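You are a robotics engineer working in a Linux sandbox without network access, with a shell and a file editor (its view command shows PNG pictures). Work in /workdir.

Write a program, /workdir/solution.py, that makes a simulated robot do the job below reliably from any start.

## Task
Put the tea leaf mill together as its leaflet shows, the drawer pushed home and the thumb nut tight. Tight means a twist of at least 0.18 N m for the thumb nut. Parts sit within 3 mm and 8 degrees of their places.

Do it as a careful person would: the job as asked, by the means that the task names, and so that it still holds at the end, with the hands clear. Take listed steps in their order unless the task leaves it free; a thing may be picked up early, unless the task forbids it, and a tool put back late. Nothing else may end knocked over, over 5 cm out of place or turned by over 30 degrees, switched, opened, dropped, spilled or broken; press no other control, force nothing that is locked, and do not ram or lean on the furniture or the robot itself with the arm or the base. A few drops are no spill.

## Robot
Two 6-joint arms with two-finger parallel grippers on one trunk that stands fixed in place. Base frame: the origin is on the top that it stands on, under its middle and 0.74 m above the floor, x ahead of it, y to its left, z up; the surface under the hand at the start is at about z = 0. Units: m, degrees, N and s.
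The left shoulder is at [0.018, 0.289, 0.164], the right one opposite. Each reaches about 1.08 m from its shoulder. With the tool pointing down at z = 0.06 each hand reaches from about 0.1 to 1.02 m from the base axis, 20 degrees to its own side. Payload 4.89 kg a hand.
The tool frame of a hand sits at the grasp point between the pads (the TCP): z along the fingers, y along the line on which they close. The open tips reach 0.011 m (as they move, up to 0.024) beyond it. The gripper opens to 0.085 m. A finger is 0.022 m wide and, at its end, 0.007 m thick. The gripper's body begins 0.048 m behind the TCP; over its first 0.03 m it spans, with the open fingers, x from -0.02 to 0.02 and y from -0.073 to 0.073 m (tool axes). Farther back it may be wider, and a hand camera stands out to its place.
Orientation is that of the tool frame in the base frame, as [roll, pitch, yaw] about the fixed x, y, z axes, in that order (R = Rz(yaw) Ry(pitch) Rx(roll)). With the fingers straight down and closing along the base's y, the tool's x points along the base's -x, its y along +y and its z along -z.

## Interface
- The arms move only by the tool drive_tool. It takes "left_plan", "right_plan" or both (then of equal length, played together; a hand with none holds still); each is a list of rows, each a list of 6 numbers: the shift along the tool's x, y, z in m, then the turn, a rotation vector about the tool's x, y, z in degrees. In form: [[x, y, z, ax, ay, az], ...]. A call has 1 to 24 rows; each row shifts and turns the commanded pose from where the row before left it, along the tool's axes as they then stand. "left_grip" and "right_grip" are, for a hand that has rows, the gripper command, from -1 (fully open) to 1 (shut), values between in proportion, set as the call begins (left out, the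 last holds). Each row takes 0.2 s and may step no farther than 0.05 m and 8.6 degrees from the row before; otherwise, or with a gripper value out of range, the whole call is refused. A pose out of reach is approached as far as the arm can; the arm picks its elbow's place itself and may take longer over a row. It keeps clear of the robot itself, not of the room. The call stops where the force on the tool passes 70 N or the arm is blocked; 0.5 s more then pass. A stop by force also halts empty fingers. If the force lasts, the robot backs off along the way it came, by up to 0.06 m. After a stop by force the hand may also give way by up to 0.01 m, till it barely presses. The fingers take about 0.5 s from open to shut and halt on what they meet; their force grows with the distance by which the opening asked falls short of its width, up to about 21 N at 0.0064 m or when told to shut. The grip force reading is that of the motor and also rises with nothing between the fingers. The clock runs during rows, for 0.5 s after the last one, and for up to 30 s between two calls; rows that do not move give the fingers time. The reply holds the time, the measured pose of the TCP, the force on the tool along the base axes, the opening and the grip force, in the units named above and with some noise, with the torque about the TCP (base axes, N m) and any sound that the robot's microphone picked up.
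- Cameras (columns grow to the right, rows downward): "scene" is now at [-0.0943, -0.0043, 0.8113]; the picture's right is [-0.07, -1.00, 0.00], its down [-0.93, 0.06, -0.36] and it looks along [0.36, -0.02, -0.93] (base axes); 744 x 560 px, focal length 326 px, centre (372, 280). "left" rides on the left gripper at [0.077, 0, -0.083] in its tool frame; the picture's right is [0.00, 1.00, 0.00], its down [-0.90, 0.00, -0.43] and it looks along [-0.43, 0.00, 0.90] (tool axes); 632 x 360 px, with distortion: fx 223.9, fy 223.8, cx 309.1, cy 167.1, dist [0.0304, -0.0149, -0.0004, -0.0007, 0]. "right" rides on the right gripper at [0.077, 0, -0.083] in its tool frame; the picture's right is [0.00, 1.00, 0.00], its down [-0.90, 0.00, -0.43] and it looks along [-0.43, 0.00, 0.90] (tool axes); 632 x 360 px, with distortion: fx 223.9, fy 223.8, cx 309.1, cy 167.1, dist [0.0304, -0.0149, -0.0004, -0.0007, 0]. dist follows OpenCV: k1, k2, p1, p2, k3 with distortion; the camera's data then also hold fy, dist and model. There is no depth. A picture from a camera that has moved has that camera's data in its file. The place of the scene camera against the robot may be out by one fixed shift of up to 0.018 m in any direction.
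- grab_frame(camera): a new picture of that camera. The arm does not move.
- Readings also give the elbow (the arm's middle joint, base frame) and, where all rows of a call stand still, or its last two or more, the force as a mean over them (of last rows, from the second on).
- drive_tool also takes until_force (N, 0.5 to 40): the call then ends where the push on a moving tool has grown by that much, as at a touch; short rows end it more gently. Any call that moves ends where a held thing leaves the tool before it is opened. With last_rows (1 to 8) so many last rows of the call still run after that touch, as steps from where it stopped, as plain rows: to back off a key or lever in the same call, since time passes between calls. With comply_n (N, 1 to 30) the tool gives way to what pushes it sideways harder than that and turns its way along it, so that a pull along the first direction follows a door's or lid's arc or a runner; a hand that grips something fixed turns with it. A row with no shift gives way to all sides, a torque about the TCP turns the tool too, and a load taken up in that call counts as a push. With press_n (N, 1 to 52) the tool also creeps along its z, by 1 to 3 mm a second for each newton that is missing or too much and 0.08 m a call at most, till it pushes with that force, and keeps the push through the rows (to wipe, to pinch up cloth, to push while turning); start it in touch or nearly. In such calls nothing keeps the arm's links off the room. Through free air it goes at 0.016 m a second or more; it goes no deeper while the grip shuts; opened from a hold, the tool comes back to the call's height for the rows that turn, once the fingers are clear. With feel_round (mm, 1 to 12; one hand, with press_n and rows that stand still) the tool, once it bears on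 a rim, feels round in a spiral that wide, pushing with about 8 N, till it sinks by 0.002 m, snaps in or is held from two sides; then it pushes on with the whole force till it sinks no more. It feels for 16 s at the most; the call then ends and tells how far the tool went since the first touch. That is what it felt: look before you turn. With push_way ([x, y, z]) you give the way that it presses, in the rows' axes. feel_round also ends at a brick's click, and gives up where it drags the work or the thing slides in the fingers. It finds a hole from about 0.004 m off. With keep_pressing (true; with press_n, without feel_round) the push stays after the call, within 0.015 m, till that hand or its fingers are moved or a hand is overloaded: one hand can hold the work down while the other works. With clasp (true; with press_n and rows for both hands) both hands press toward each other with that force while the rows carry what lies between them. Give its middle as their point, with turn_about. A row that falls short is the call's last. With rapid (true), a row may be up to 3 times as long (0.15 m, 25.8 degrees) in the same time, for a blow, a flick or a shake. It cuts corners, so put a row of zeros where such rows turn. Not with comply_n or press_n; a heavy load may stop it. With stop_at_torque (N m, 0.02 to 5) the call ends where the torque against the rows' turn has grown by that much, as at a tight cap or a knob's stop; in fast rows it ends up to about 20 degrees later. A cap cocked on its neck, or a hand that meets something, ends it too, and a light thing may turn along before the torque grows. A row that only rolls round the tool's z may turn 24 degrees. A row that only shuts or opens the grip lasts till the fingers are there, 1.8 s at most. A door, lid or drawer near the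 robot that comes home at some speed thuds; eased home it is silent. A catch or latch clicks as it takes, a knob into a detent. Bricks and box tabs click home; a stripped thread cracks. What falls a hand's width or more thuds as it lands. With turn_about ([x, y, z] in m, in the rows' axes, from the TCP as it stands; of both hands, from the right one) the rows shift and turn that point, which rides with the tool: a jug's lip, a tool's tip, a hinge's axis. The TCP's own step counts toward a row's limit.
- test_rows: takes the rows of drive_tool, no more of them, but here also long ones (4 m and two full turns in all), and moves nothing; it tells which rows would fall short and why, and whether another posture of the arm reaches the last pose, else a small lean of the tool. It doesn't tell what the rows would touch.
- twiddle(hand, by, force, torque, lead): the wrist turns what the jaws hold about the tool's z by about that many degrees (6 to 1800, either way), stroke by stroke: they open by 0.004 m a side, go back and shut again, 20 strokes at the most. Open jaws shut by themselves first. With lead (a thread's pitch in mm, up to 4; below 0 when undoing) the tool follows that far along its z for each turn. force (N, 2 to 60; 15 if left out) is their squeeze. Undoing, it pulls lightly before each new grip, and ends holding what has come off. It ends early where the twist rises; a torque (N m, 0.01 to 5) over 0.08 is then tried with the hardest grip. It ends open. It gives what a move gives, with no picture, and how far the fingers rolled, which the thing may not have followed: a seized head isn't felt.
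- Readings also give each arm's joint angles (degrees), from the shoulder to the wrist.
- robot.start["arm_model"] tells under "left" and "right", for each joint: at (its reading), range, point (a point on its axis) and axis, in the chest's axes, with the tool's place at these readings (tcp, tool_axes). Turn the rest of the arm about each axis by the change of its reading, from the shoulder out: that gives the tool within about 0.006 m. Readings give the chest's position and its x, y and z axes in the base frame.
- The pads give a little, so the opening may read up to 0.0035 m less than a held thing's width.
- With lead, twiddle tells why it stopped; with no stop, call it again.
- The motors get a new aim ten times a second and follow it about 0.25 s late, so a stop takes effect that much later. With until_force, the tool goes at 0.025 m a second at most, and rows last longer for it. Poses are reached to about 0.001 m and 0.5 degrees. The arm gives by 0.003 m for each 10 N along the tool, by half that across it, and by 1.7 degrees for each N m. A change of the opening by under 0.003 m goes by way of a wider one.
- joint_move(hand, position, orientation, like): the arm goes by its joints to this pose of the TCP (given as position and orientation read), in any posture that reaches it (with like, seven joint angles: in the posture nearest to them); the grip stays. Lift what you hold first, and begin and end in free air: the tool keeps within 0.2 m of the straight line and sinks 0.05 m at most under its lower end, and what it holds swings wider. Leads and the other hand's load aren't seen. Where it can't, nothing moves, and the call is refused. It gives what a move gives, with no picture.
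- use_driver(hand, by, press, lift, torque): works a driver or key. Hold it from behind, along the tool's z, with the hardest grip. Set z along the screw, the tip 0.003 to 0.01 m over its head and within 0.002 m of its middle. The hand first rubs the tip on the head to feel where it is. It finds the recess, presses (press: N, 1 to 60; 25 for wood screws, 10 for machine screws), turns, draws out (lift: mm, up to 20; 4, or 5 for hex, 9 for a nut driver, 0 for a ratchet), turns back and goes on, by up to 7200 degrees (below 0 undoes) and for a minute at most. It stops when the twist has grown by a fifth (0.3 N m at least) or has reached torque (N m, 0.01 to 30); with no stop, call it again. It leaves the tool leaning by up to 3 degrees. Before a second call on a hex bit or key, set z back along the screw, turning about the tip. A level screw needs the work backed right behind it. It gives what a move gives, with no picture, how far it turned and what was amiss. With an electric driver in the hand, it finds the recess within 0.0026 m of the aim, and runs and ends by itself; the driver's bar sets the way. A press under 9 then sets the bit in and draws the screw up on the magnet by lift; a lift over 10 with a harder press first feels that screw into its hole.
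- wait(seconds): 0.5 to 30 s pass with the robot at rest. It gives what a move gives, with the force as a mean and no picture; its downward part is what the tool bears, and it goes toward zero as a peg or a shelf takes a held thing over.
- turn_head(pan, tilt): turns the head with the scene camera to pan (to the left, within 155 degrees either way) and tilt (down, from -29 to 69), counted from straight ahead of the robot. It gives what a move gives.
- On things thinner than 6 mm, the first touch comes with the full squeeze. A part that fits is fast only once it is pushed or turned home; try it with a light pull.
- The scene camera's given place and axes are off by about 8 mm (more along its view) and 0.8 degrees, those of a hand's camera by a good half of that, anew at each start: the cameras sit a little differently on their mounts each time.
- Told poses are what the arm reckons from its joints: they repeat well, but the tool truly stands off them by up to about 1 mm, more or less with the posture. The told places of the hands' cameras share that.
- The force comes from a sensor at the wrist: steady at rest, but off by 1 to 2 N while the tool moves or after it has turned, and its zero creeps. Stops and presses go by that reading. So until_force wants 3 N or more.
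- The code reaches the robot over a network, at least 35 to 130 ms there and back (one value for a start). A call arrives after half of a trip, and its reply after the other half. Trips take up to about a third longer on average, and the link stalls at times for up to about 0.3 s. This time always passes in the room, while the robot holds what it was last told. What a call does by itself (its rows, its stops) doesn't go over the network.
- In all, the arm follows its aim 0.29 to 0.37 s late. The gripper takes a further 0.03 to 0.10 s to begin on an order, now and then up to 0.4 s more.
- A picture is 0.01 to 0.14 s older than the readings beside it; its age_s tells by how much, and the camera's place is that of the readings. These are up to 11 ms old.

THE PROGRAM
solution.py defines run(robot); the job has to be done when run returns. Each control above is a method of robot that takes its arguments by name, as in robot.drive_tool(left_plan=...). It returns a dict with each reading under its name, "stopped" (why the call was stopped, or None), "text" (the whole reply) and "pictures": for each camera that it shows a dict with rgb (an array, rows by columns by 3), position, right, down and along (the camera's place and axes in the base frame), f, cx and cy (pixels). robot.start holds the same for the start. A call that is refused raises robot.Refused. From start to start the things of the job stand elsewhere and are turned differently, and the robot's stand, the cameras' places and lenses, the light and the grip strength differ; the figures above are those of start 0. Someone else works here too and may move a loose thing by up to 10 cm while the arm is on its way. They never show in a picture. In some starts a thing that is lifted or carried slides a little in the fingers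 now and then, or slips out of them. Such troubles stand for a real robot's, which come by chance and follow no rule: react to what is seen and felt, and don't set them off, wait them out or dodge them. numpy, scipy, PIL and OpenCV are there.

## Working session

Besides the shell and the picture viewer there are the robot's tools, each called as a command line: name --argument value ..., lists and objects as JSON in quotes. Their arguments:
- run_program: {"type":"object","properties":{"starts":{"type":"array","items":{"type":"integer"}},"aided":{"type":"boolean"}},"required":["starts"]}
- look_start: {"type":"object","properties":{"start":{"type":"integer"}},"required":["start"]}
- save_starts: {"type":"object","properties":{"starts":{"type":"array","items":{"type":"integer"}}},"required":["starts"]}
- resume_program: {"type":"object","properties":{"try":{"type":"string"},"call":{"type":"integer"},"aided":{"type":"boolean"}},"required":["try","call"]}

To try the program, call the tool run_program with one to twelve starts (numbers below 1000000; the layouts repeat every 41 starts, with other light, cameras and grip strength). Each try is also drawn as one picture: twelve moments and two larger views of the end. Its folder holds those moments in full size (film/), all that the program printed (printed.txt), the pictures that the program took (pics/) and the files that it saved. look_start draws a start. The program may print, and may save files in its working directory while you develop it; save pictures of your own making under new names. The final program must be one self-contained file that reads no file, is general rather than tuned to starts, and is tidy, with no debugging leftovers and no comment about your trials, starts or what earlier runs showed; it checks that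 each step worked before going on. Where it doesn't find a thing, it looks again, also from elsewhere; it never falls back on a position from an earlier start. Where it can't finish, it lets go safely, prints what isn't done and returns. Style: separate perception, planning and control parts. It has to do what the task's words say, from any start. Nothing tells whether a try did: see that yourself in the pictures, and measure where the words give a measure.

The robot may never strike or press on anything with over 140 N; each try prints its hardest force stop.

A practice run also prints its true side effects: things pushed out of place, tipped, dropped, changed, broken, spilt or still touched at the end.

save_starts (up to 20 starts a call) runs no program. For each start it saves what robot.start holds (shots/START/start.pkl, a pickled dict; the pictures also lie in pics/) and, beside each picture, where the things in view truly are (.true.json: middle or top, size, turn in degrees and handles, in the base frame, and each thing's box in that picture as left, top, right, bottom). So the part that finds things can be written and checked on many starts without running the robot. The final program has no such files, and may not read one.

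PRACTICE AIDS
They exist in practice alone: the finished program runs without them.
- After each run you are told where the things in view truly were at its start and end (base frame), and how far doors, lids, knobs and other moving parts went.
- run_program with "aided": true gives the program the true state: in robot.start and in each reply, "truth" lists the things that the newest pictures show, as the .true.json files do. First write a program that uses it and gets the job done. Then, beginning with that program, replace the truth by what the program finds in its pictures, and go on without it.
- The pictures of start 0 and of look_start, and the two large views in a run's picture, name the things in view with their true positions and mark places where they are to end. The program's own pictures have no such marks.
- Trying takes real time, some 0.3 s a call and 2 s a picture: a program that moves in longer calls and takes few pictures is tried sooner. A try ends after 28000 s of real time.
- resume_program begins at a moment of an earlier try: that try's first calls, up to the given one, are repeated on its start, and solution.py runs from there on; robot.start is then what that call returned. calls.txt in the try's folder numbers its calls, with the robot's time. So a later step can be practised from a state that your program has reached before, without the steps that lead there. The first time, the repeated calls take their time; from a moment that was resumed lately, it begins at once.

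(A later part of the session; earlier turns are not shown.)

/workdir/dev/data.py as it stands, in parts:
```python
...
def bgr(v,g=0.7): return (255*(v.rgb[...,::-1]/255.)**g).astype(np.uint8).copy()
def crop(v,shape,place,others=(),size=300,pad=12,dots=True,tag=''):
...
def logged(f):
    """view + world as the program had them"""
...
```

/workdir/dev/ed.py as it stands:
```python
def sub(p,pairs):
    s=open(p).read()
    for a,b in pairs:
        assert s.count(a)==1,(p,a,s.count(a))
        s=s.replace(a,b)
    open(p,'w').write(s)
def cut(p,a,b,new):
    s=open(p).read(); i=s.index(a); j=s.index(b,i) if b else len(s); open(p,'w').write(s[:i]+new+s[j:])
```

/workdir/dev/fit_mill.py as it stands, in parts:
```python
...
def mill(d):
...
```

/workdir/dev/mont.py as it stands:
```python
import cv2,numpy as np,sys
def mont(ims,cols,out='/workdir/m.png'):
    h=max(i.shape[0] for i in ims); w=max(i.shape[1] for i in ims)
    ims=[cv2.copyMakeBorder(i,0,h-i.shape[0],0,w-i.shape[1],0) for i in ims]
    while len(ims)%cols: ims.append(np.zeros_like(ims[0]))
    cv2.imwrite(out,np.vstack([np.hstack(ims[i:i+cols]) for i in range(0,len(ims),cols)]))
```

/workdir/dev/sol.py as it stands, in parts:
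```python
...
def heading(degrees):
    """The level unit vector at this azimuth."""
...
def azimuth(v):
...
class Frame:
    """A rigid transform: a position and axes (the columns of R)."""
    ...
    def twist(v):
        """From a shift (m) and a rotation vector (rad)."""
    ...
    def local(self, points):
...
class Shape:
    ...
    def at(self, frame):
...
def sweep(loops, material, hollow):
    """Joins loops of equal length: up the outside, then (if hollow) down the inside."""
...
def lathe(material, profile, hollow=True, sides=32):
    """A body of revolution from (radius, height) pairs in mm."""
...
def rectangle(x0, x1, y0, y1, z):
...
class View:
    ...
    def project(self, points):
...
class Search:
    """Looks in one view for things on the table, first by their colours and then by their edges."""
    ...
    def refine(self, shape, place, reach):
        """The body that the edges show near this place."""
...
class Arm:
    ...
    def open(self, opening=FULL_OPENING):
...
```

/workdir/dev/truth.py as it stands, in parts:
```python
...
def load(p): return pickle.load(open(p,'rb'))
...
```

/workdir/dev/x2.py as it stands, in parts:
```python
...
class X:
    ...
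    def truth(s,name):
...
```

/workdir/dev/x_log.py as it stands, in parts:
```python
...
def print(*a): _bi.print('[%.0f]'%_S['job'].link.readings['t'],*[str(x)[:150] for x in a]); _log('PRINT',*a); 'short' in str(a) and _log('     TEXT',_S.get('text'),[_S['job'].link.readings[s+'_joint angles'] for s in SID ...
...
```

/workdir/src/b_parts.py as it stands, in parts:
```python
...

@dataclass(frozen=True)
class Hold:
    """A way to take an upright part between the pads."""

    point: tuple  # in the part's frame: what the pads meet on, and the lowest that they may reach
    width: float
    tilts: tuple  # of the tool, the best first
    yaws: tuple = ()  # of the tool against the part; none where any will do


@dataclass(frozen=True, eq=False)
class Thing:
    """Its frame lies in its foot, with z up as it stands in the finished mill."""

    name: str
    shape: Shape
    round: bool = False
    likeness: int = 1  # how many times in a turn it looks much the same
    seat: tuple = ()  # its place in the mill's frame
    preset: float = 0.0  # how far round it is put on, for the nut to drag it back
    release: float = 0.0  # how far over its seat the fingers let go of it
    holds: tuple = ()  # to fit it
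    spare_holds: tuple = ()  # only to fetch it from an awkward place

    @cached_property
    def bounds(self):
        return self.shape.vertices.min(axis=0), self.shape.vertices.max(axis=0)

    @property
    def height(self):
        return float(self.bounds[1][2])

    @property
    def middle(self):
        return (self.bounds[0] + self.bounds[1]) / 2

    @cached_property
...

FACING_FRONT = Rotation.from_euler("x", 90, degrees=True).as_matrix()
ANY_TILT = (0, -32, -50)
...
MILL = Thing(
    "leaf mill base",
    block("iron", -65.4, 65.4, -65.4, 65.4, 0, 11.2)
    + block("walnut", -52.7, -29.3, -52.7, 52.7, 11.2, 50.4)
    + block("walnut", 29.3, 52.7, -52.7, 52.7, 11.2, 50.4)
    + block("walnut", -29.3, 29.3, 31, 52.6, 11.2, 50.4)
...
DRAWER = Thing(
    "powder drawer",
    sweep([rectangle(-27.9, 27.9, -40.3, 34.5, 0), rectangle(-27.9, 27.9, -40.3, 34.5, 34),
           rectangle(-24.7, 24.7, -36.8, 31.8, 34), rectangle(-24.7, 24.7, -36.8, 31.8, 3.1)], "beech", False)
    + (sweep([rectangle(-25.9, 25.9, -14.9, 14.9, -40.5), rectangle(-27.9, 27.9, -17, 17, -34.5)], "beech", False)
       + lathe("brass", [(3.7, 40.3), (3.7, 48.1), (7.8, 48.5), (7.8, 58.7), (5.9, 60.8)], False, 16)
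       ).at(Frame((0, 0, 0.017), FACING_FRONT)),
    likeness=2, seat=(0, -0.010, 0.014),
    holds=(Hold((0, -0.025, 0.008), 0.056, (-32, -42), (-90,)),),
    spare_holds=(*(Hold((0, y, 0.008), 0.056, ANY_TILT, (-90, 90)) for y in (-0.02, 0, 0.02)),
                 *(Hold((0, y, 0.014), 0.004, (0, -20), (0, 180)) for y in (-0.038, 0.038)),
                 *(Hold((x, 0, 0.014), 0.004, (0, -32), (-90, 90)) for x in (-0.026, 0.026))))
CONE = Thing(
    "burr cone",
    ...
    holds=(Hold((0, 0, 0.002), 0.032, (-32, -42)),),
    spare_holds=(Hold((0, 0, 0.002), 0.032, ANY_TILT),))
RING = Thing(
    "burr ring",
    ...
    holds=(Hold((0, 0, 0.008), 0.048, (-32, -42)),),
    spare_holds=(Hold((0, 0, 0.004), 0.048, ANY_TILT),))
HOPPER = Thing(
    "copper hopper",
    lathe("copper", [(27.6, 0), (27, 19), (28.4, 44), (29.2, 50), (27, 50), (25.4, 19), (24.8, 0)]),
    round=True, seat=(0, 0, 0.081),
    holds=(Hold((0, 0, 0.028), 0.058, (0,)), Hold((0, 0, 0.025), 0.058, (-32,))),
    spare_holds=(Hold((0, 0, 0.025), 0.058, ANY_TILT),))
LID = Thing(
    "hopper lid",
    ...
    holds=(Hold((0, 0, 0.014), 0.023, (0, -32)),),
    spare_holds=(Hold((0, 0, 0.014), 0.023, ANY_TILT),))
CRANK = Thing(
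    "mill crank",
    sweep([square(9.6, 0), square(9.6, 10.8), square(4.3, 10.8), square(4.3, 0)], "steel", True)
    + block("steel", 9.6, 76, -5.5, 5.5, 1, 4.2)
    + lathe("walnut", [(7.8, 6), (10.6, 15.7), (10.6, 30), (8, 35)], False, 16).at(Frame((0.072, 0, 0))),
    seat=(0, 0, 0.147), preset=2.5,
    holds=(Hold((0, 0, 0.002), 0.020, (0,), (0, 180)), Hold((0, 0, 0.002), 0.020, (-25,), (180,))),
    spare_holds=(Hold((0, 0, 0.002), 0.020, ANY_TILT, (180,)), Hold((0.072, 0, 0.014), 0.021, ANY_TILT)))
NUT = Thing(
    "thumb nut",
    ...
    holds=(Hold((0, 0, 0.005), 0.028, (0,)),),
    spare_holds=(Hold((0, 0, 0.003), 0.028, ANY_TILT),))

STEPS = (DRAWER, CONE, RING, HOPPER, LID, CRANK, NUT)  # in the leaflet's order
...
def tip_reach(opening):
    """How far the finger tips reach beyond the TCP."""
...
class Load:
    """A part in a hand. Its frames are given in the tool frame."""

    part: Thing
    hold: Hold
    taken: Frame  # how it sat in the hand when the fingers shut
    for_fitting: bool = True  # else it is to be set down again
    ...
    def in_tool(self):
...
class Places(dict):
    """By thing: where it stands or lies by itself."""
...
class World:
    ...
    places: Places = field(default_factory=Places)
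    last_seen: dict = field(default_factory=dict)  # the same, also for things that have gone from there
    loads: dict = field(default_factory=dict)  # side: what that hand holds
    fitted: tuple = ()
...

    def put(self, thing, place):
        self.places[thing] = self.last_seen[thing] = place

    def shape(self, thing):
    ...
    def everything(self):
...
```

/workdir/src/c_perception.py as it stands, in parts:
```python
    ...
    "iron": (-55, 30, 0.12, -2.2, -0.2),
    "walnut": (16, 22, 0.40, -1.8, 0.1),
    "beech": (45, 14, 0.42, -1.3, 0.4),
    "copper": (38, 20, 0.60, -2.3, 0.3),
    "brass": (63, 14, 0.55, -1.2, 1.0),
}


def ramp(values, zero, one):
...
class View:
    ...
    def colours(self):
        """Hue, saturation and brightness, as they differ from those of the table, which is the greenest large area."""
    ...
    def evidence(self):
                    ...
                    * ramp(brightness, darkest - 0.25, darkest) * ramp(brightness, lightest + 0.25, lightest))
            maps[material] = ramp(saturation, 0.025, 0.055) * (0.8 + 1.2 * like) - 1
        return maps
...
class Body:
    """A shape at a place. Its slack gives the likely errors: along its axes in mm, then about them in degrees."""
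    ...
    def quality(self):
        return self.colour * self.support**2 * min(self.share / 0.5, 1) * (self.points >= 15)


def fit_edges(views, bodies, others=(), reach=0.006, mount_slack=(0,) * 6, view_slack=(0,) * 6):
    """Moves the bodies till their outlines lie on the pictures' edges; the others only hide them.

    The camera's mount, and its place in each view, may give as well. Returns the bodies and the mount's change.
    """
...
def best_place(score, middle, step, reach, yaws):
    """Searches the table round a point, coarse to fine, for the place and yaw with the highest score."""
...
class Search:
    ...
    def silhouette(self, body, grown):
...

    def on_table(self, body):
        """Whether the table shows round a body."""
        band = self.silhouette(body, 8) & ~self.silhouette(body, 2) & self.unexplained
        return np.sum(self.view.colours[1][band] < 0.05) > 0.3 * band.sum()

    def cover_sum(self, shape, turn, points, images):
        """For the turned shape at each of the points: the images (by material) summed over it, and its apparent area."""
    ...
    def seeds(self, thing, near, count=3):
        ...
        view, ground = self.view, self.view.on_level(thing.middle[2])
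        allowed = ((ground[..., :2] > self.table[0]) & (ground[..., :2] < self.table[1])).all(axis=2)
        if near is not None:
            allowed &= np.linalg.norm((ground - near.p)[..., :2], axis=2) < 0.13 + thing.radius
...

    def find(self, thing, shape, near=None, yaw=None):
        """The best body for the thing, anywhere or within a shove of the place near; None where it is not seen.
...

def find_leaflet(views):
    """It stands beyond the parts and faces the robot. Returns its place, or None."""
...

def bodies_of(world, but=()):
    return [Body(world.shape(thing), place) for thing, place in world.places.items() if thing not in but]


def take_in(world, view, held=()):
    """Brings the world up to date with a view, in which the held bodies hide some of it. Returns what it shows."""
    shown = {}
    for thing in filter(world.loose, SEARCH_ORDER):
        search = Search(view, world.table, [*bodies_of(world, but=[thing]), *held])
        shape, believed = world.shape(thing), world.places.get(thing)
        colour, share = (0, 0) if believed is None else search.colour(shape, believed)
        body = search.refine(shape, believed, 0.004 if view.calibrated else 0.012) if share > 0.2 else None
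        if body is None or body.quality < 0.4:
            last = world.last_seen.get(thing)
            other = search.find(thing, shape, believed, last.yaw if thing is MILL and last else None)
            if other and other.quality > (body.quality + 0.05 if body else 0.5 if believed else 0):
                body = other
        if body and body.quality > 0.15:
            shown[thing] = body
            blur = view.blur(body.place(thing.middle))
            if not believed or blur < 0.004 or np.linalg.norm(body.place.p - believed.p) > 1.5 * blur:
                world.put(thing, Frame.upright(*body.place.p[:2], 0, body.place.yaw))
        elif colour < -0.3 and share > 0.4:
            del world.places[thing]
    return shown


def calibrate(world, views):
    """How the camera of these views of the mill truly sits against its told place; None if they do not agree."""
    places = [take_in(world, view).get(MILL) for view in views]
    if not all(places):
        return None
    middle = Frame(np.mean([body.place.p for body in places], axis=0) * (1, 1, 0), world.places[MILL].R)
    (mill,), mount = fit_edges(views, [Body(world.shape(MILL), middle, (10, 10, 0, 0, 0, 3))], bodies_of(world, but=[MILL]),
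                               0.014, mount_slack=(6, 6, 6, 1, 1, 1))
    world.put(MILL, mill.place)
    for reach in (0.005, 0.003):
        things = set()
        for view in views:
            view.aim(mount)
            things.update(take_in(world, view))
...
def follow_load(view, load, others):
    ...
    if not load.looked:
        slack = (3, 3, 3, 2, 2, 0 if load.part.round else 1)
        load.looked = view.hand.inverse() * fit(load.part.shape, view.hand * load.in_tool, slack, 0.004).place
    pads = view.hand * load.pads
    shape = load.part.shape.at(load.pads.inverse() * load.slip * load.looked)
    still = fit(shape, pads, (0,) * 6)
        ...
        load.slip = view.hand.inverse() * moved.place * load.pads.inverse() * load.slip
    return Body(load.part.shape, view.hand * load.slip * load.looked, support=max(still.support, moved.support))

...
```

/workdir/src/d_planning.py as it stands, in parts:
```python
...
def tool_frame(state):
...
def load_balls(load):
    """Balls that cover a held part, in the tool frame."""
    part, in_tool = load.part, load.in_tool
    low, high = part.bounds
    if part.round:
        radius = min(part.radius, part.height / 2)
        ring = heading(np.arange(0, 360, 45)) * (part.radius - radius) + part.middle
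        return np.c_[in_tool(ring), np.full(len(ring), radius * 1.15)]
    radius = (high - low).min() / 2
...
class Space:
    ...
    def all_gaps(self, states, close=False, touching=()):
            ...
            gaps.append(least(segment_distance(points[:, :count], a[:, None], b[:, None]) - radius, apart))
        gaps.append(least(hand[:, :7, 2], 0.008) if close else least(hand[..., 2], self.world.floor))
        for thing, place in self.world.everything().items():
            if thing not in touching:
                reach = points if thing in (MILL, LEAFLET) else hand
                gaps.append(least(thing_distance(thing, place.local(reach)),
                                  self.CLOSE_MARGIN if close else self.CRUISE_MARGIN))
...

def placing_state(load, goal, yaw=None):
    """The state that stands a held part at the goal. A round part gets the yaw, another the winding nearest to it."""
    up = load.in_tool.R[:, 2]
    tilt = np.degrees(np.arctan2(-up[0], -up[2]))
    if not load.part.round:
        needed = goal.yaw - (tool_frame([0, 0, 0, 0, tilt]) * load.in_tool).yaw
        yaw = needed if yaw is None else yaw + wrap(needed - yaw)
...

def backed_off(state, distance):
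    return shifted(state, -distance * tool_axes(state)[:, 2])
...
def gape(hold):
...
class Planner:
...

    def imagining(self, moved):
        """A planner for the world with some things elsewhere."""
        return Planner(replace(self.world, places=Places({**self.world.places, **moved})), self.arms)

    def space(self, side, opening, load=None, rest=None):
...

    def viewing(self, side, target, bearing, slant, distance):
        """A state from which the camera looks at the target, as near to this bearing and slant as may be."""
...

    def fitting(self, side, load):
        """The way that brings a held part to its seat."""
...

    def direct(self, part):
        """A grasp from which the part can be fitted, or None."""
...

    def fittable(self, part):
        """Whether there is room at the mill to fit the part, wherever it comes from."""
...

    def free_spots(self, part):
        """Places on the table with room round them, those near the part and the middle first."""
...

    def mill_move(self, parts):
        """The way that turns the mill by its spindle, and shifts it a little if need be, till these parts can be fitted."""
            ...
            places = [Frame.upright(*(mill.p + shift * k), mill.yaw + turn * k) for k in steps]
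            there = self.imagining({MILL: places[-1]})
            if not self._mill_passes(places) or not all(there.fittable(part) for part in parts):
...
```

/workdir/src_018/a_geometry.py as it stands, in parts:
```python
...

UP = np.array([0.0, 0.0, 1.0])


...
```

View /workdir/m.png

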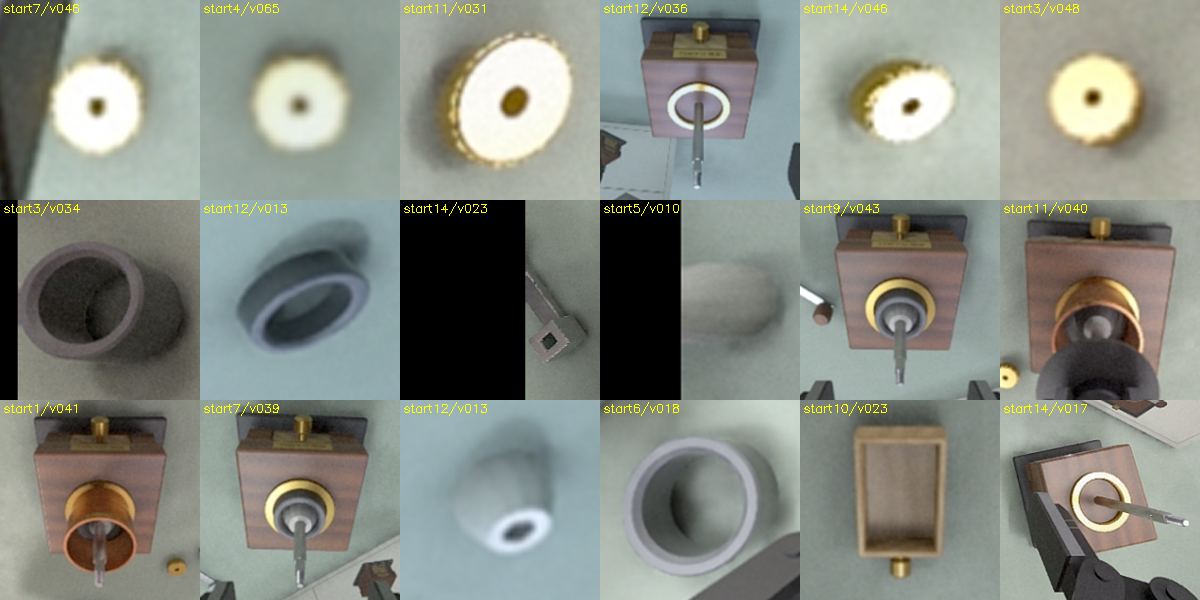

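```bash
cd /workdir && cp -r src src_030 && python3 - <<'E'
import sys; sys.path.insert(0,'dev')
from ed import *
p='src/b_parts.py'
sub(p,[
('''@dataclass(frozen=True, eq=False)
class Thing:
    """Its frame lies in its foot, with z up as it stands in the finished mill."""
''','''@dataclass(frozen=True)
class Pinch:
    """A way to take a part that has fallen over, as long as this axis of it lies level."""

    axis: int
    point: tuple  # in the part's frame: between the middles of the pads
    width: float


@dataclass(frozen=True, eq=False)
class Thing:
    """Its frame lies in its foot, with z up as it stands in the finished mill."""
'''),
('''    spare_holds: tuple = ()  # only to fetch it from an awkward place

''','''    spare_holds: tuple = ()  # only to fetch it from an awkward place
    falls: tuple = ()  # how else it may come to lie: turned about which of its axes, and how far
    pinches: tuple = ()

    @property
    def part(self):
        return self

    @property
    def forms(self):
        """As it stands, and as it may lie."""
        return [self, *(tipped(self, *fall) for fall in self.falls)]

'''),
('''FACING_FRONT = ''','''@dataclass(frozen=True, eq=False)
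class Fallen(Thing):
    """A part that is turned about one of its axes. Its frame lies on the table under its middle."""

    upright: Thing = None
    axis: int = X
    angle: float = 0.0
    inner: Frame = None  # the part's own frame in this one

    @property
    def part(self):
        return self.upright


@cache
def tipped(part, axis, angle):
    turn = Frame.twist(np.r_[0, 0, 0, np.radians(angle) * np.eye(3)[axis]])
    corners = turn(part.shape.vertices)
    middle = (corners.min(axis=0) + corners.max(axis=0)) / 2
    inner = Frame((-middle[0], -middle[1], -corners[:, 2].min()), turn.R)
    return Fallen(part.name, part.shape.at(inner), part.round and angle == 180, 1 if part is CRANK else 2,
                  upright=part, axis=axis, angle=angle, inner=inner)


FACING_FRONT = '''),
('''    sweep([rectangle(-27.9, 27.9, -40.3, 34.5, 0), rectangle(-27.9, 27.9, -40.3, 34.5, 34),
           rectangle(-24.7, 24.7, -36.8, 31.8, 34), rectangle(-24.7, 24.7, -36.8, 31.8, 3.1)], "beech", False)
    + (sweep([rectangle(-25.9, 25.9, -14.9, 14.9, -40.5), rectangle(-27.9, 27.9, -17, 17, -34.5)], "beech", False)
       + lathe("brass", [(3.7, 40.3), (3.7, 48.1), (7.8, 48.5), (7.8, 58.7), (5.9, 60.8)], False, 16)
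       ).at(Frame((0, 0, 0.017), FACING_FRONT)),
    likeness=2, seat=(0, -0.010, 0.014),
    holds=(Hold((0, -0.025, 0.008), 0.056, (-32, -42), (-90,)),),
''','''    sweep([rectangle(-27.9, 27.9, -40.3, 34.5, 0), rectangle(-27.9, 27.9, -40.3, 34.5, 34),
           rectangle(-24.7, 24.7, -36.8, 31.8, 34), rectangle(-24.7, 24.7, -36.8, 31.8, 3.1)], "beech", False)
    + (sweep([rectangle(-25.9, 25.9, -14.9, 14.9, -40.5), rectangle(-27.9, 27.9, -17, 17, -34.5)], "beech", False)
       + lathe("brass", [(3.7, 40.3), (3.7, 48.1), (7.8, 48.5), (7.8, 58.7), (5.9, 60.8)], False, 16)
       ).at(Frame((0, 0, 0.017), FACING_FRONT)),
    likeness=2, seat=(0, -0.010, 0.014),
    holds=(Hold((0, -0.025, 0.008), 0.056, (-32, -42), (-90,)),),
'''),
])
E
grep -n "powder\|bevel" dev/fit_parts*.py | head; cat > /tmp/g5.py <<'E'
import sys; sys.path.insert(0,'/workdir/dev')
from data import *
for piece in DRAWER.shape.pieces: print(piece.min(0)*1000,piece.max(0)*1000)
ims=[]
for f in ['030_start6/v017','030_start6/v022','030_start6/v013','030_start9/v020','030_start3/v023','030_start2/v013']:
    v,W=logged('runs/'+f+'.pkl'); S=Search(v,W.table,[]); b=S.refine(DRAWER.shape,v.truth[DRAWER],.004); ims+= [crop(v,DRAWER.shape,b.place,size=300,dots=d) for d in (0,1)]
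mont(ims,4)
E
rm -f m.png; python3 /tmp/g5.py
```

```text
[-27.9 -40.3   0. ] [27.9 34.5 34. ]
[-27.9  34.5  -0. ] [27.9 40.5 34. ]
[ -7.8 -60.8   9.2] [  7.8 -40.3  24.8]
```

View /workdir/m.png

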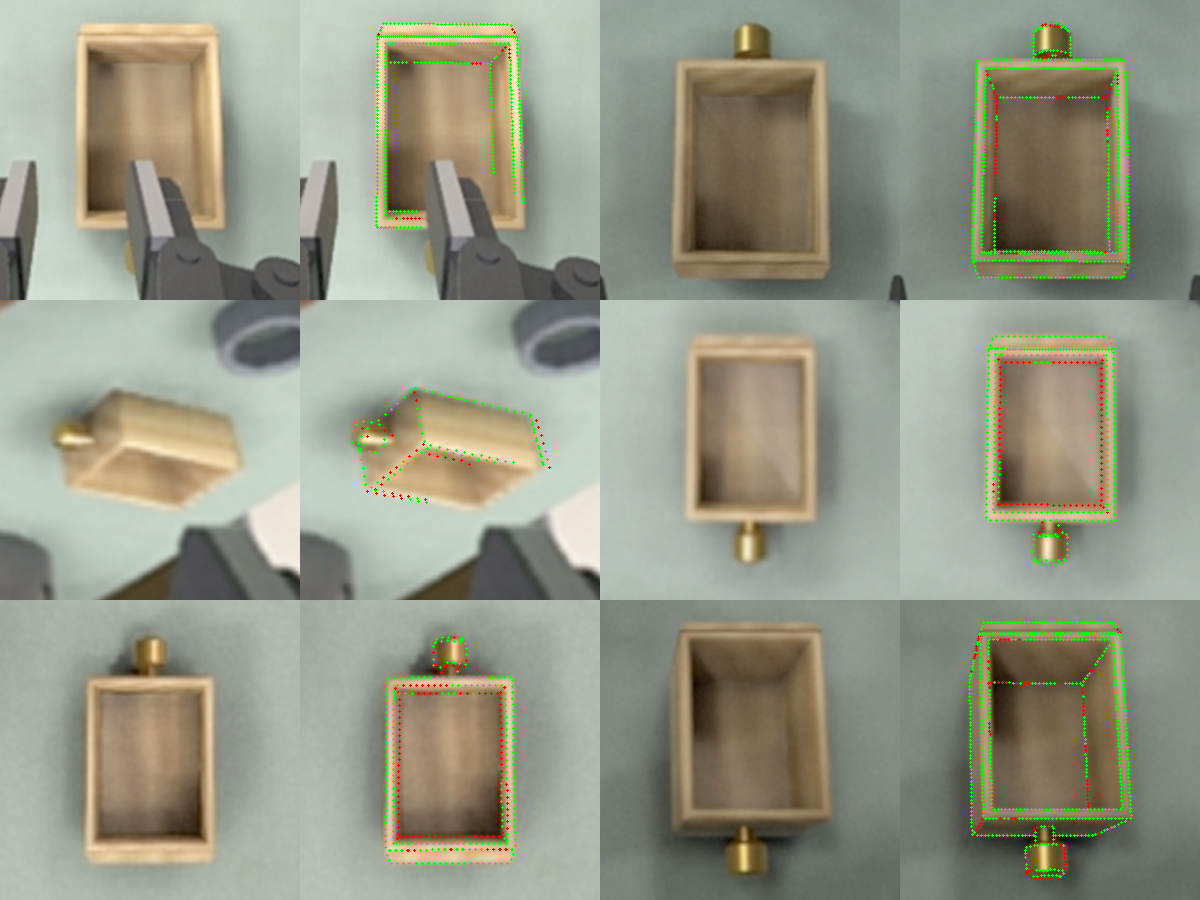

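```bash
cd /workdir && cp src_030/b_parts.py src/b_parts.py && grep -n -B1 "hopper c0.66 s0.62\|hopper c0.74 s0.74\|hopper c0.72 s0.61" runs/030_start4/log.txt | grep picture; cat > /tmp/g6.py <<'E'
import sys; sys.path.insert(0,'/workdir/dev')
from data import *
import re
L=open('runs/030_start4/log.txt').read().split('\n')
ims=[]
for k in range(1,37):
    f='runs/030_start4/v%03d.pkl'%k; d=load(f); p=d['places'].get('copper hopper'); p2=load('runs/030_start4/v%03d.pkl'%(k+1))['places'].get('copper hopper')
    if p2 is not None and (p is None or np.abs(p[0]-p2[0]).max()>.005):
        v,W=logged(f); im=bgr(v); u=v.project(p2[0]); cv2.circle(im,tuple(np.int32(u)),20,(0,0,255),1); cv2.putText(im,f,(3,12),0,.4,(0,255,255)); ims.append(im); print(f,p2[0])
mont(ims,2)
E
rm -f m.png; python3 /tmp/g6.py
```

```text
42-  #40 picture v012 right
runs/030_start4/v004.pkl [ 0.758 -0.526  0.   ]
runs/030_start4/v012.pkl [ 0.645 -0.592  0.   ]
```

View /workdir/m.png

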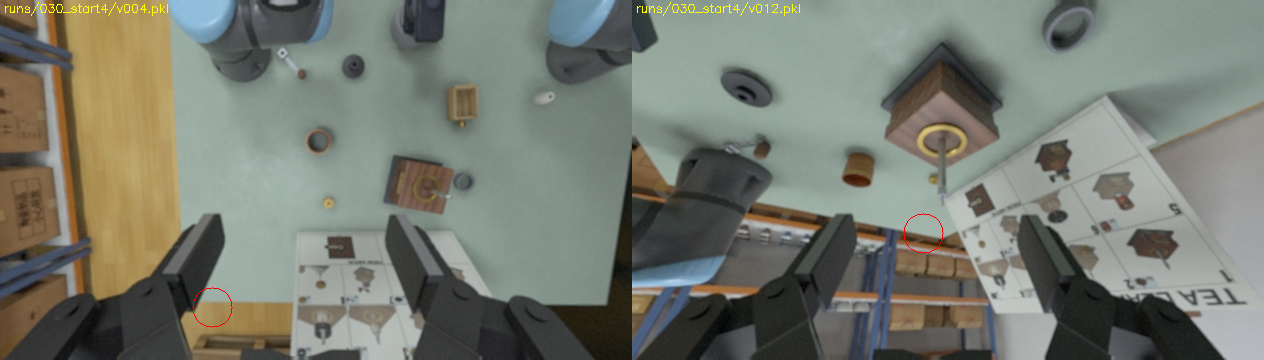

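```bash
cd /workdir && python3 - <<'E'
import sys; sys.path.insert(0,'dev')
from ed import *
sub('src/a_geometry.py',[('UP = np.array([0.0, 0.0, 1.0])\n','X, Y, Z = range(3)\nAXES = np.eye(3)\nUP = AXES[Z]\n')])
p='src/b_parts.py'
sub(p,[
('''@dataclass(frozen=True, eq=False)
class Thing:
''','''@dataclass(frozen=True)
class Pinch:
    """A way to take a part that has fallen over: along one of its axes, which must lie level."""

    axis: int
    point: tuple  # in the part's frame: between the middles of the pads
    width: float


@dataclass(frozen=True, eq=False)
class Thing:
'''),
('''    spare_holds: tuple = ()  # only to fetch it from an awkward place

''','''    spare_holds: tuple = ()  # only to fetch it from an awkward place
    falls: tuple = ()  # how else it may come to lie: turned about which of its axes, and how far
    pinches: tuple = ()

    @property
    def part(self):
        return self

    @property
    def forms(self):
        """As it stands, and as it may lie."""
        return [self, *(tipped(self, *fall) for fall in self.falls)]

'''),
('''FACING_FRONT = ''','''@dataclass(frozen=True, eq=False)
class Fallen(Thing):
    """A part that is turned about one of its axes. Its frame lies on the table under it."""

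    upright: Thing = None
    axis: int = X
    angle: float = 0.0
    inner: Frame = None  # the part's own frame in this one

    @property
    def part(self):
        return self.upright


@cache
def tipped(part, axis, angle):
    turn = Frame.twist(np.r_[0, 0, 0, np.radians(angle) * AXES[axis]]) * Frame(-UP * part.middle)
    inner = Frame(-UP * turn(part.shape.vertices).min(axis=0)) * turn
    return Fallen(part.name, part.shape.at(inner), round=part.round and angle % 180 == 0,
                  likeness=1 if part is CRANK else 2, upright=part, axis=axis, angle=angle, inner=inner)


FACING_FRONT = '''),
('''                 *(Hold((x, 0, 0.014), 0.004, (0, -32), (-90, 90)) for x in (-0.026, 0.026))))
''','''                 *(Hold((x, 0, 0.014), 0.004, (0, -32), (-90, 90)) for x in (-0.026, 0.026))),
    falls=((X, -90), (X, -180), (Y, 90), (Y, -90)),
    pinches=(Pinch(X, (0, 0, 0.017), 0.056), Pinch(Y, (0, 0.036, 0.03), 0.008), Pinch(Z, (0, 0, 0.017), 0.034)))
'''),
('''    spare_holds=(Hold((0, 0, 0.002), 0.032, ANY_TILT),))
''','''    spare_holds=(Hold((0, 0, 0.002), 0.032, ANY_TILT),),
    falls=((X, 110), (X, 180)),
    pinches=(Pinch(X, (0, 0, 0.009), 0.032), Pinch(Z, (0, 0, 0.013), 0.026)))
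'''),
('''    spare_holds=(Hold((0, 0, 0.004), 0.048, ANY_TILT),))
''','''    spare_holds=(Hold((0, 0, 0.004), 0.048, ANY_TILT),),
    falls=((X, 90),),
    pinches=(Pinch(X, (0, 0, 0.01), 0.048), Pinch(Z, (0, 0, 0.01), 0.02)))
'''),
('''    spare_holds=(Hold((0, 0, 0.025), 0.058, ANY_TILT),))
''','''    spare_holds=(Hold((0, 0, 0.025), 0.058, ANY_TILT),),
    falls=((X, 90), (X, 180)),
    pinches=(Pinch(X, (0, 0, 0.028), 0.058), Pinch(Z, (0, 0, 0.025), 0.05)))
'''),
('''    spare_holds=(Hold((0, 0, 0.014), 0.023, ANY_TILT),))
''','''    spare_holds=(Hold((0, 0, 0.014), 0.023, ANY_TILT),),
    falls=((X, 90), (X, 180)),
    pinches=(Pinch(X, (0, 0, 0.008), 0.058), Pinch(Z, (0, 0, 0.011), 0.023)))
'''),
('preset=2.5','preset=4.5'),
('''Hold((0.072, 0, 0.014), 0.021, ANY_TILT)))
''','''Hold((0.072, 0, 0.014), 0.021, ANY_TILT)),
    falls=((X, 90), (X, -90), (Y, -162)),
    pinches=(Pinch(X, (0.072, 0, 0.024), 0.021), Pinch(Y, (0, 0, 0.005), 0.02), Pinch(Z, (0, 0, 0.005), 0.011)))
'''),
('''    spare_holds=(Hold((0, 0, 0.003), 0.028, ANY_TILT),))
''','''    spare_holds=(Hold((0, 0, 0.003), 0.028, ANY_TILT),),
    falls=((X, 90), (X, 180)),
    pinches=(Pinch(X, (0, 0, 0.009), 0.028), Pinch(Z, (0, 0, 0.0075), 0.015)))
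'''),
('''    part: Thing
    hold: Hold
''','''    form: Thing  # the part, as it is to be set down
    hold: Hold | Pinch
'''),
('''    @property
    def spoilt(self):''','''    @property
    def part(self):
        return self.form.part

    @property
    def spoilt(self):'''),
('''    last_seen: dict = field(default_factory=dict)  # the same, also for things that have gone from there
''','''    last_seen: dict = field(default_factory=dict)  # by part: the same, also when it has gone from there
    tumbled: set = field(default_factory=set)  # the parts that may lie any way up
'''),
('''    def put(self, thing, place):
        self.places[thing] = self.last_seen[thing] = place
''','''    def form(self, part):
        """The part as it stands or lies; None where its place is not known."""
        return first(thing for thing in self.places if thing.part is part)

    def forget(self, part):
        self.places.pop(self.form(part), None)

    def put(self, thing, place):
        self.forget(thing.part)
        self.places[thing] = self.last_seen[thing.part] = place
'''),
])
p='src/c_perception.py'
sub(p,[
('"walnut": (16, 22, 0.40, -1.8, 0.1)','"walnut": (10, 30, 0.40, -1.8, 0.1)'),
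('''"brass": (63, 14, 0.55, -1.2, 1.0),
}
''','''"brass": (63, 14, 0.55, -1.2, 1.0),
}
GLARING = ("steel", "brass")  # these may shine white
'''),
('''            maps[material] = ramp(saturation''','''            if material in GLARING:
                like = np.maximum(like, 0.7 * ramp(brightness, 0.15, 0.35))
            maps[material] = ramp(saturation'''),
('''        return self.colour * self.support**2 * min(self.share / 0.5, 1) * (self.points >= 15)
''','''        return self.colour * self.support**2 * min(self.share / 0.5, 1) * (self.points >= 15)

    @property
    def merit(self):
        """To choose among ways that one thing may lie: the points of its outline that were found, less the others."""
        return self.points * (2 * self.support - 1)
'''),
('''        allowed = ((ground[..., :2] > self.table[0]) & (ground[..., :2] < self.table[1])).all(axis=2)
''','''        allowed = self.within(ground)
'''),
('''    def on_table(self, body):
        """Whether the table shows round a body."""
        band = self.silhouette(body, 8) & ~self.silhouette(body, 2) & self.unexplained
        return np.sum(self.view.colours[1][band] < 0.05) > 0.3 * band.sum()
''','''    def within(self, points):
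        return ((points[..., :2] > self.table[0] + 0.015) & (points[..., :2] < self.table[1] - 0.015)).all(axis=-1)

    def on_table(self, body):
        """Whether a body is within the table's bounds, and the table shows round it."""
        band = self.silhouette(body, 8) & ~self.silhouette(body, 2) & self.unexplained
        return self.within(body.place.p) and np.sum(self.view.colours[1][band] < 0.05) > 0.4 * band.sum()
'''),
])
cut(p,'    def find(self, thing, shape, near=None, yaw=None):','def find_leaflet','''    def turns(self, thing, shape, place, reach, yaw=None):
        """The bodies near this place in all the turns that look much the same; only the nearest to a yaw, if given."""
        places = [place * Frame.upright(0, 0, 0, turn) for turn in np.arange(0, 360, 360 / thing.likeness)]
        if thing.round or yaw is not None:
            places = [min(places, key=lambda turned: abs(wrap(turned.yaw - (yaw or 0))))]
        return [self.refine(shape, turned, reach) for turned in places]

    def candidates(self, thing, shape, near=None, yaw=None):
        """For each spot where the thing may be, anywhere or within a shove of the place near: its turns there."""
        centre = Frame(-thing.middle * (1, 1, 0))
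        yaws = np.arange(0, 1 if thing.round else 360 / thing.likeness if thing is thing.part else 360, 15.0)
        for seed in self.seeds(thing, near):
            place = best_place(
                lambda points, turn: self.cover_sum(shape, Frame.upright(0, 0, 0, turn) * centre, points, self.view.evidence)[0],
                seed, thing.radius / 4, 4, yaws) * centre
            if np.prod(self.colour(shape, place)) > 0.12:
                yield self.turns(thing, shape, self.refine(shape, place, 0.003 + thing.radius / 12).place, 0.003, yaw)

    def find(self, thing, shape, near=None, yaw=None):
        """The best body for the thing; None where it is not seen."""
        found = [max(bodies, key=lambda body: body.merit) for bodies in self.candidates(thing, shape, near, yaw)]
        return max((body for body in found if body.quality > self.GOOD and self.on_table(body)),
                   key=lambda body: body.quality, default=None)


''')
cut(p,'def bodies_of(','def calibrate(','''def bodies_of(world, but=()):
    return [Body(world.shape(thing), place) for thing, place in world.places.items() if thing.part not in but]


def take_in(world, view, held=()):
    """Brings the world up to date with a view, in which the held bodies hide some of it. Returns the parts it shows."""
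    shown = {}
    for part in filter(world.loose, SEARCH_ORDER):
        search = Search(view, world.table, [*bodies_of(world, but=[part]), *held])
        form = world.form(part) or part
        shape, believed = world.shape(form), world.places.get(form)
        yaw = world.last_seen[MILL].yaw if part is MILL and MILL in world.last_seen else None
        colour, share = (0, 0) if believed is None else search.colour(shape, believed)
        body = None
        if share > 0.2:
            bodies = search.turns(form, shape, believed, 0.004 if view.calibrated else 0.012,
                                  yaw if form is DRAWER else believed.yaw)
            body = max(bodies, key=lambda turned: turned.merit + 10 * (turned is bodies[0]))
        if body is None or body.quality < 0.4:
            bar = body.quality + 0.05 if body else 0.5 if believed else 0
            for other_form in part.forms if part in world.tumbled else [form]:
                other = search.find(other_form, world.shape(other_form), believed, yaw)
                if other and other.quality > bar:
                    form, body, bar = other_form, other, other.quality
        if body and body.quality > 0.15:
            shown[part] = body
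            blur = view.blur(body.place(form.middle))
            if form not in world.places or blur < 0.004 or np.linalg.norm(body.place.p - believed.p) > 1.5 * blur:
                world.put(form, Frame.upright(*body.place.p[:2], 0, body.place.yaw))
        elif colour < -0.3 and share > 0.4:
            world.forget(part)
    return shown


def attitude(world, part, views):
    """The form and the place of a tumbled part that agree best with these close views; None if none does."""
    others, near, fits = bodies_of(world, but=[part]), world.last_seen[part], []
    for view, form in itertools.product(views, part.forms):
        for body in next(Search(view, world.table, others).candidates(form, form.shape, near), ()):
            (body,), _ = fit_edges(views, [Body(form.shape, body.place, (5, 5, 0.5, 0, 0, 5))], others, 0.004,
                                   view_slack=(0.4, 0.4, 0.4, 0.07, 0.07, 0.07))
            if body.support > 0.6:
                fits.append((body.merit, form, Frame.upright(*body.place.p[:2], 0, body.place.yaw)))
    return max(fits, key=lambda fit: fit[0])[1:] if fits else None


''')
sub(p,[('''        slack = (3, 3, 3, 2, 2, 0 if load.part.round else 1)
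        load.looked = view.hand.inverse() * fit(load.part.shape,''','''        slack = (3, 3, 3, 2, 2, 0 if load.form.round else 1)
        load.looked = view.hand.inverse() * fit(load.form.shape,'''),
('    shape = load.part.shape.at(load.pads','    shape = load.form.shape.at(load.pads'),
('    return Body(load.part.shape, view.hand * load.slip','    return Body(load.form.shape, view.hand * load.slip'),
])
E
```

```text
(no output)
```

```bash
cd /workdir && python3 - <<'E'
import sys; sys.path.insert(0,'dev')
from ed import *
sub('src/b_parts.py',[('''    return Fallen(part.name, part.shape.at(inner), round=part.round and angle % 180 == 0,
                  likeness=1 if part is CRANK else 2, upright=part, axis=axis, angle=angle, inner=inner)
''','''    still_round = part.round and angle % 180 == 0
    return Fallen(part.name, part.shape.at(inner), still_round, likeness=1 if still_round or part is CRANK else 2,
                  upright=part, axis=axis, angle=angle, inner=inner)
''')])
sub('src/c_perception.py',[('''        if thing.round or yaw is not None:
            places = [min(places, key=lambda turned: abs(wrap(turned.yaw - (yaw or 0))))]
''','''        if yaw is not None:
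            places = [min(places, key=lambda turned: abs(wrap(turned.yaw - yaw)))]
'''),('yaw if form is DRAWER else believed.yaw','None if form is DRAWER else believed.yaw')])
p='src/d_planning.py'
sub(p,[
('''    part, in_tool = load.part, load.in_tool
    low, high = part.bounds
    if part.round:
        radius = min(part.radius, part.height / 2)
        ring = heading(np.arange(0, 360, 45)) * (part.radius - radius) + part.middle
''','''    form, in_tool = load.form, load.in_tool
    low, high = form.bounds
    if form.round:
        radius = min(form.radius, form.height / 2)
        ring = heading(np.arange(0, 360, 45)) * (form.radius - radius) + form.middle
'''),
('''        gaps.append(least(hand[:, :7, 2], 0.008) if close else least(hand[..., 2], self.world.floor))
        for thing, place in self.world.everything().items():
            if thing not in touching:
''','''        gaps.append(least(hand[:, :7, 2], 0.008) if close else least(hand[..., 2], self.world.floor))
        gaps.append((points[..., 2] - radii)[:, held + 2:].min(axis=1) - HOPPER.height - self.ROOM_MARGIN)
        for thing, place in self.world.everything().items():
            if thing.part not in touching:
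'''),
('''def placing_state(load, goal, yaw=None):
    """The state that stands a held part at the goal. A round part gets the yaw, another the winding nearest to it."""
    up = load.in_tool.R[:, 2]
    tilt = np.degrees(np.arctan2(-up[0], -up[2]))
    if not load.part.round:
''','''def pinching(form, place, pinch, turn, yaw, tilt):
    """The state that pinches a fallen part, and the load, which is to be set down turned toward upright by so much."""
    after = tipped(form.part, form.axis, form.angle - np.sign(form.angle) * turn)
    own = place * form.inner
    goal = own * after.inner.inverse()
    across, _, pointing = tool_frame([0, 0, 0, yaw, tilt]).R.T
    tip = own(pinch.point) + 0.008 * pointing
    for table in (place, goal):
        up = table.R[:, 2]
        tip += up * max(0.003 + 0.011 * abs(across @ up) - table.local(tip)[2], 0)
    state = np.r_[tip - tip_reach(pinch.width) * pointing, yaw, tilt]
    return state, Load(after if after.angle else form.part, pinch, tool_frame(state).inverse() * goal, for_fitting=False)


def placing_state(load, goal, yaw=None):
    """The state that stands a held part at the goal. A round part gets the yaw, another the winding nearest to it."""
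    up = load.in_tool.R[:, 2]
    tilt = np.degrees(np.arctan2(-up[0], -up[2]))
    if not load.form.round:
'''),
('''def backed_off(''','''def carried(state, before, after):
    """The state that keeps to a thing as it goes from one place to another."""
    return np.r_[after(before.local(state[:3])), state[3] + wrap(after.yaw - before.yaw), state[4]]


def backed_off('''),
('''    def imagining(self, moved):
        """A planner for the world with some things elsewhere."""
        return Planner(replace(self.world, places=Places({**self.world.places, **moved})), self.arms)
''','''    def imagining(self, thing, place):
        """A planner for the world with a thing elsewhere."""
        world = replace(self.world, places=Places(self.world.places), last_seen=dict(self.world.last_seen))
        world.put(thing, place)
        return Planner(world, self.arms)
'''),
('there = self.imagining({MILL: places[-1]})','there = self.imagining(MILL, places[-1])'),
])
cut(p,'    def viewing(self','    def fitting(self','''    def viewing(self, side, target, bearing, slant, distance, close=False):
        """A way to where the camera looks at the target, as near to this bearing and slant as may be."""
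        changes = list(itertools.product(np.arange(-180, 180, 20), (0, 12), (0, 0.06, 0.14), (0, 180)))
        states = [viewing_state(target, bearing + turn + about, (slant - steeper) * (-1 if about else 1), distance + back)
                  for turn, steeper, back, about in changes]
        ways = [from_above([state]) if close else [state] for state in states]
        costs = np.abs(changes) @ (4e-4, 6e-4, 0.1, 1e-5)
        return self.choose(side, ways, self.arms[side].opening, self.world.loads.get(side), close, costs=costs)

    def approach(self, side, options):
        """The grasp for the clearest of these pairs of a state and a load, or None."""
        ways = [from_above([backed_off(grip, back) for back in (0.07, 0.045, 0.02, 0)], height)
                for height in (PERCH, 0.14) for grip, _ in options]
        load = options[0][1]
        choice = self.choose(side, ways, gape(load.hold), touching=(load.part,), costs=np.repeat((0, 0.01), len(options)))
        return choice and Grasp(choice, min(options, key=lambda option: abs(wrap(option[0][3] - choice.way[-1][3])))[1])

    def grasps(self, side, part, for_fitting):
        """Clear grasps of a part where it stands, the best liked first."""
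        place = self.world.places[part]
        for hold in part.holds if for_fitting else part.spare_holds:
            for tilt, yaws in itertools.product(hold.tilts, [[place.yaw + yaw] for yaw in hold.yaws] or [ALL_YAWS]):
                grips = [holding_state(hold, place, yaw, tilt) for yaw in yaws]
                yield self.approach(side, [(grip, Load(part, hold, tool_frame(grip).inverse() * place, for_fitting))
                                           for grip in grips])

    def pinches(self, side, form, to_turn):
        """Clear grasps of a fallen part: from the side that is to come up, or else only to fetch it as it lies."""
        place = self.world.places[form]
        places = [Frame.upright(*place.p, yaw) for yaw in ALL_YAWS] if form.round else [place]
        for pinch in form.part.pinches:
            jaw = form.inner.R[:, pinch.axis]
            if not to_turn and abs(jaw[2]) < 0.4:
                ways = itertools.product([0], ANY_TILT, azimuth(jaw) + np.array([90, -90]))
            elif pinch.axis == form.axis:
                top = azimuth(np.sign(form.angle) * np.cross(jaw, UP))
                ways = [(turn, tilt, top + 180 * (tilt > 0)) for turn in ((90, 75) if abs(form.angle) < 135 else (100, 90))
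                        for up, tilt in itertools.product(TURNING_TILTS, (None,)) for tilt in (up - turn, up)]
            else:
                continue
            for turn, tilt, yaw in ways:
                yield self.approach(side, [pinching(form, lies, pinch, turn, lies.yaw + yaw, tilt) for lies in places])

''')
sub(p,[('for up, tilt in itertools.product(TURNING_TILTS, (None,)) for tilt in (up - turn, up)]','for high in (35, 43, 27) for tilt in (high - turn, high) if high - turn > -70]')])
cut(p,'    def direct(self, part):','    def fittable(','''    def direct(self, form):
        """A grasp from which a standing part can be fitted, or a fallen one turned; None if there is none."""
        if form is form.part:
            return first(grasp for side in SIDES for grasp in self.grasps(side, form, True)
                         if grasp and self.fitting(side, grasp.load))
        return first(grasp for side in SIDES for grasp in self.pinches(side, form, True)
                     if grasp and any(self.setting_down(side, grasp.load, spot) for spot in self.free_spots(grasp.load.form)))

''')
cut(p,'    def free_spots(self','    def mill_move(','''    def free_spots(self, form):
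        """Places on the table with room round them, those near the part and the middle first."""
        spots = np.array(list(itertools.product(np.arange(0.16, 0.5, 0.035), np.arange(-0.35, 0.36, 0.035), [0.01])))
        room = [thing_distance(thing, place.local(spots)) for thing, place in self.world.places.items()
                if thing.part is not form.part]
        room += [np.linalg.norm((spots - linkage.base)[:, :2], axis=1) - 0.22 for linkage in self.linkages.values()]
        spots = spots[np.min(room, axis=0) > form.radius + 0.035] * (1, 1, 0)
        last = self.world.last_seen[form.part]
        far = np.linalg.norm(spots - last.p, axis=1) + 0.7 * np.linalg.norm(spots - (0.3, 0, 0), axis=1)
        return [Frame.upright(*point, last.yaw + turn) * Frame(-form.middle * (1, 1, 0))
                for point in spots[np.argsort(far)][:25]
                for turn in ((0,) if form.round else (0, 45, -45, 90, -90, 135, -135, 180))]

    def setting_down(self, side, load, spot):
        ways = [from_above([placing_state(load, spot, yaw)]) for yaw in (ALL_YAWS if load.form.round else [None])]
        return self.choose(side, ways, slack_grip(load.hold), load, touching=(load.part,))

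    def handy(self, form, spot):
        """Whether the work could go on with the part at this spot, with room to spare."""
        grasp = self.imagining(form, spot).direct(form if form in form.part.forms else form.part)
        return grasp is not None and grasp.choice.score > 0.004

    def parking(self, side, load):
        """A way to set a held part down, if possible where it is handy."""
        options = ((spot, self.setting_down(side, load, spot)) for spot in self.free_spots(load.form))
        anywhere = None
        for spot, choice in options:
            if choice and self.handy(load.form, spot):
                return choice
            anywhere = anywhere or choice
        return anywhere

    def relay(self, form):
        """A grasp that takes a part from an awkward place to a handy one, or None."""
        options = self.grasps if form is form.part else self.pinches
        grasps = [grasp for side in SIDES for grasp in itertools.islice(filter(None, options(side, form, False)), 3)]
        grasps.sort(key=lambda grasp: (grasp.choice.side != SIDES[0]) * 0.01 - min(grasp.choice.score, 0.008))
        for spot in self.free_spots(form) if grasps else ():
            grasp = first(grasp for grasp in grasps if self.setting_down(grasp.choice.side, grasp.load, spot))
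            if grasp and self.handy(form, spot):
                return grasp
        return None

''')
E
grep -n "handy" -A3 src/d_planning.py | sed -n 1,8p
```

```text
601:    def handy(self, form, spot):
602-        """Whether the work could go on with the part at this spot, with room to spare."""
603-        grasp = self.imagining(form, spot).direct(form if form in form.part.forms else form.part)
604-        return grasp is not None and grasp.choice.score > 0.004
--
607:        """A way to set a held part down, if possible where it is handy."""
608-        options = ((spot, self.setting_down(side, load, spot)) for spot in self.free_spots(load.form))
609-        anywhere = None
```

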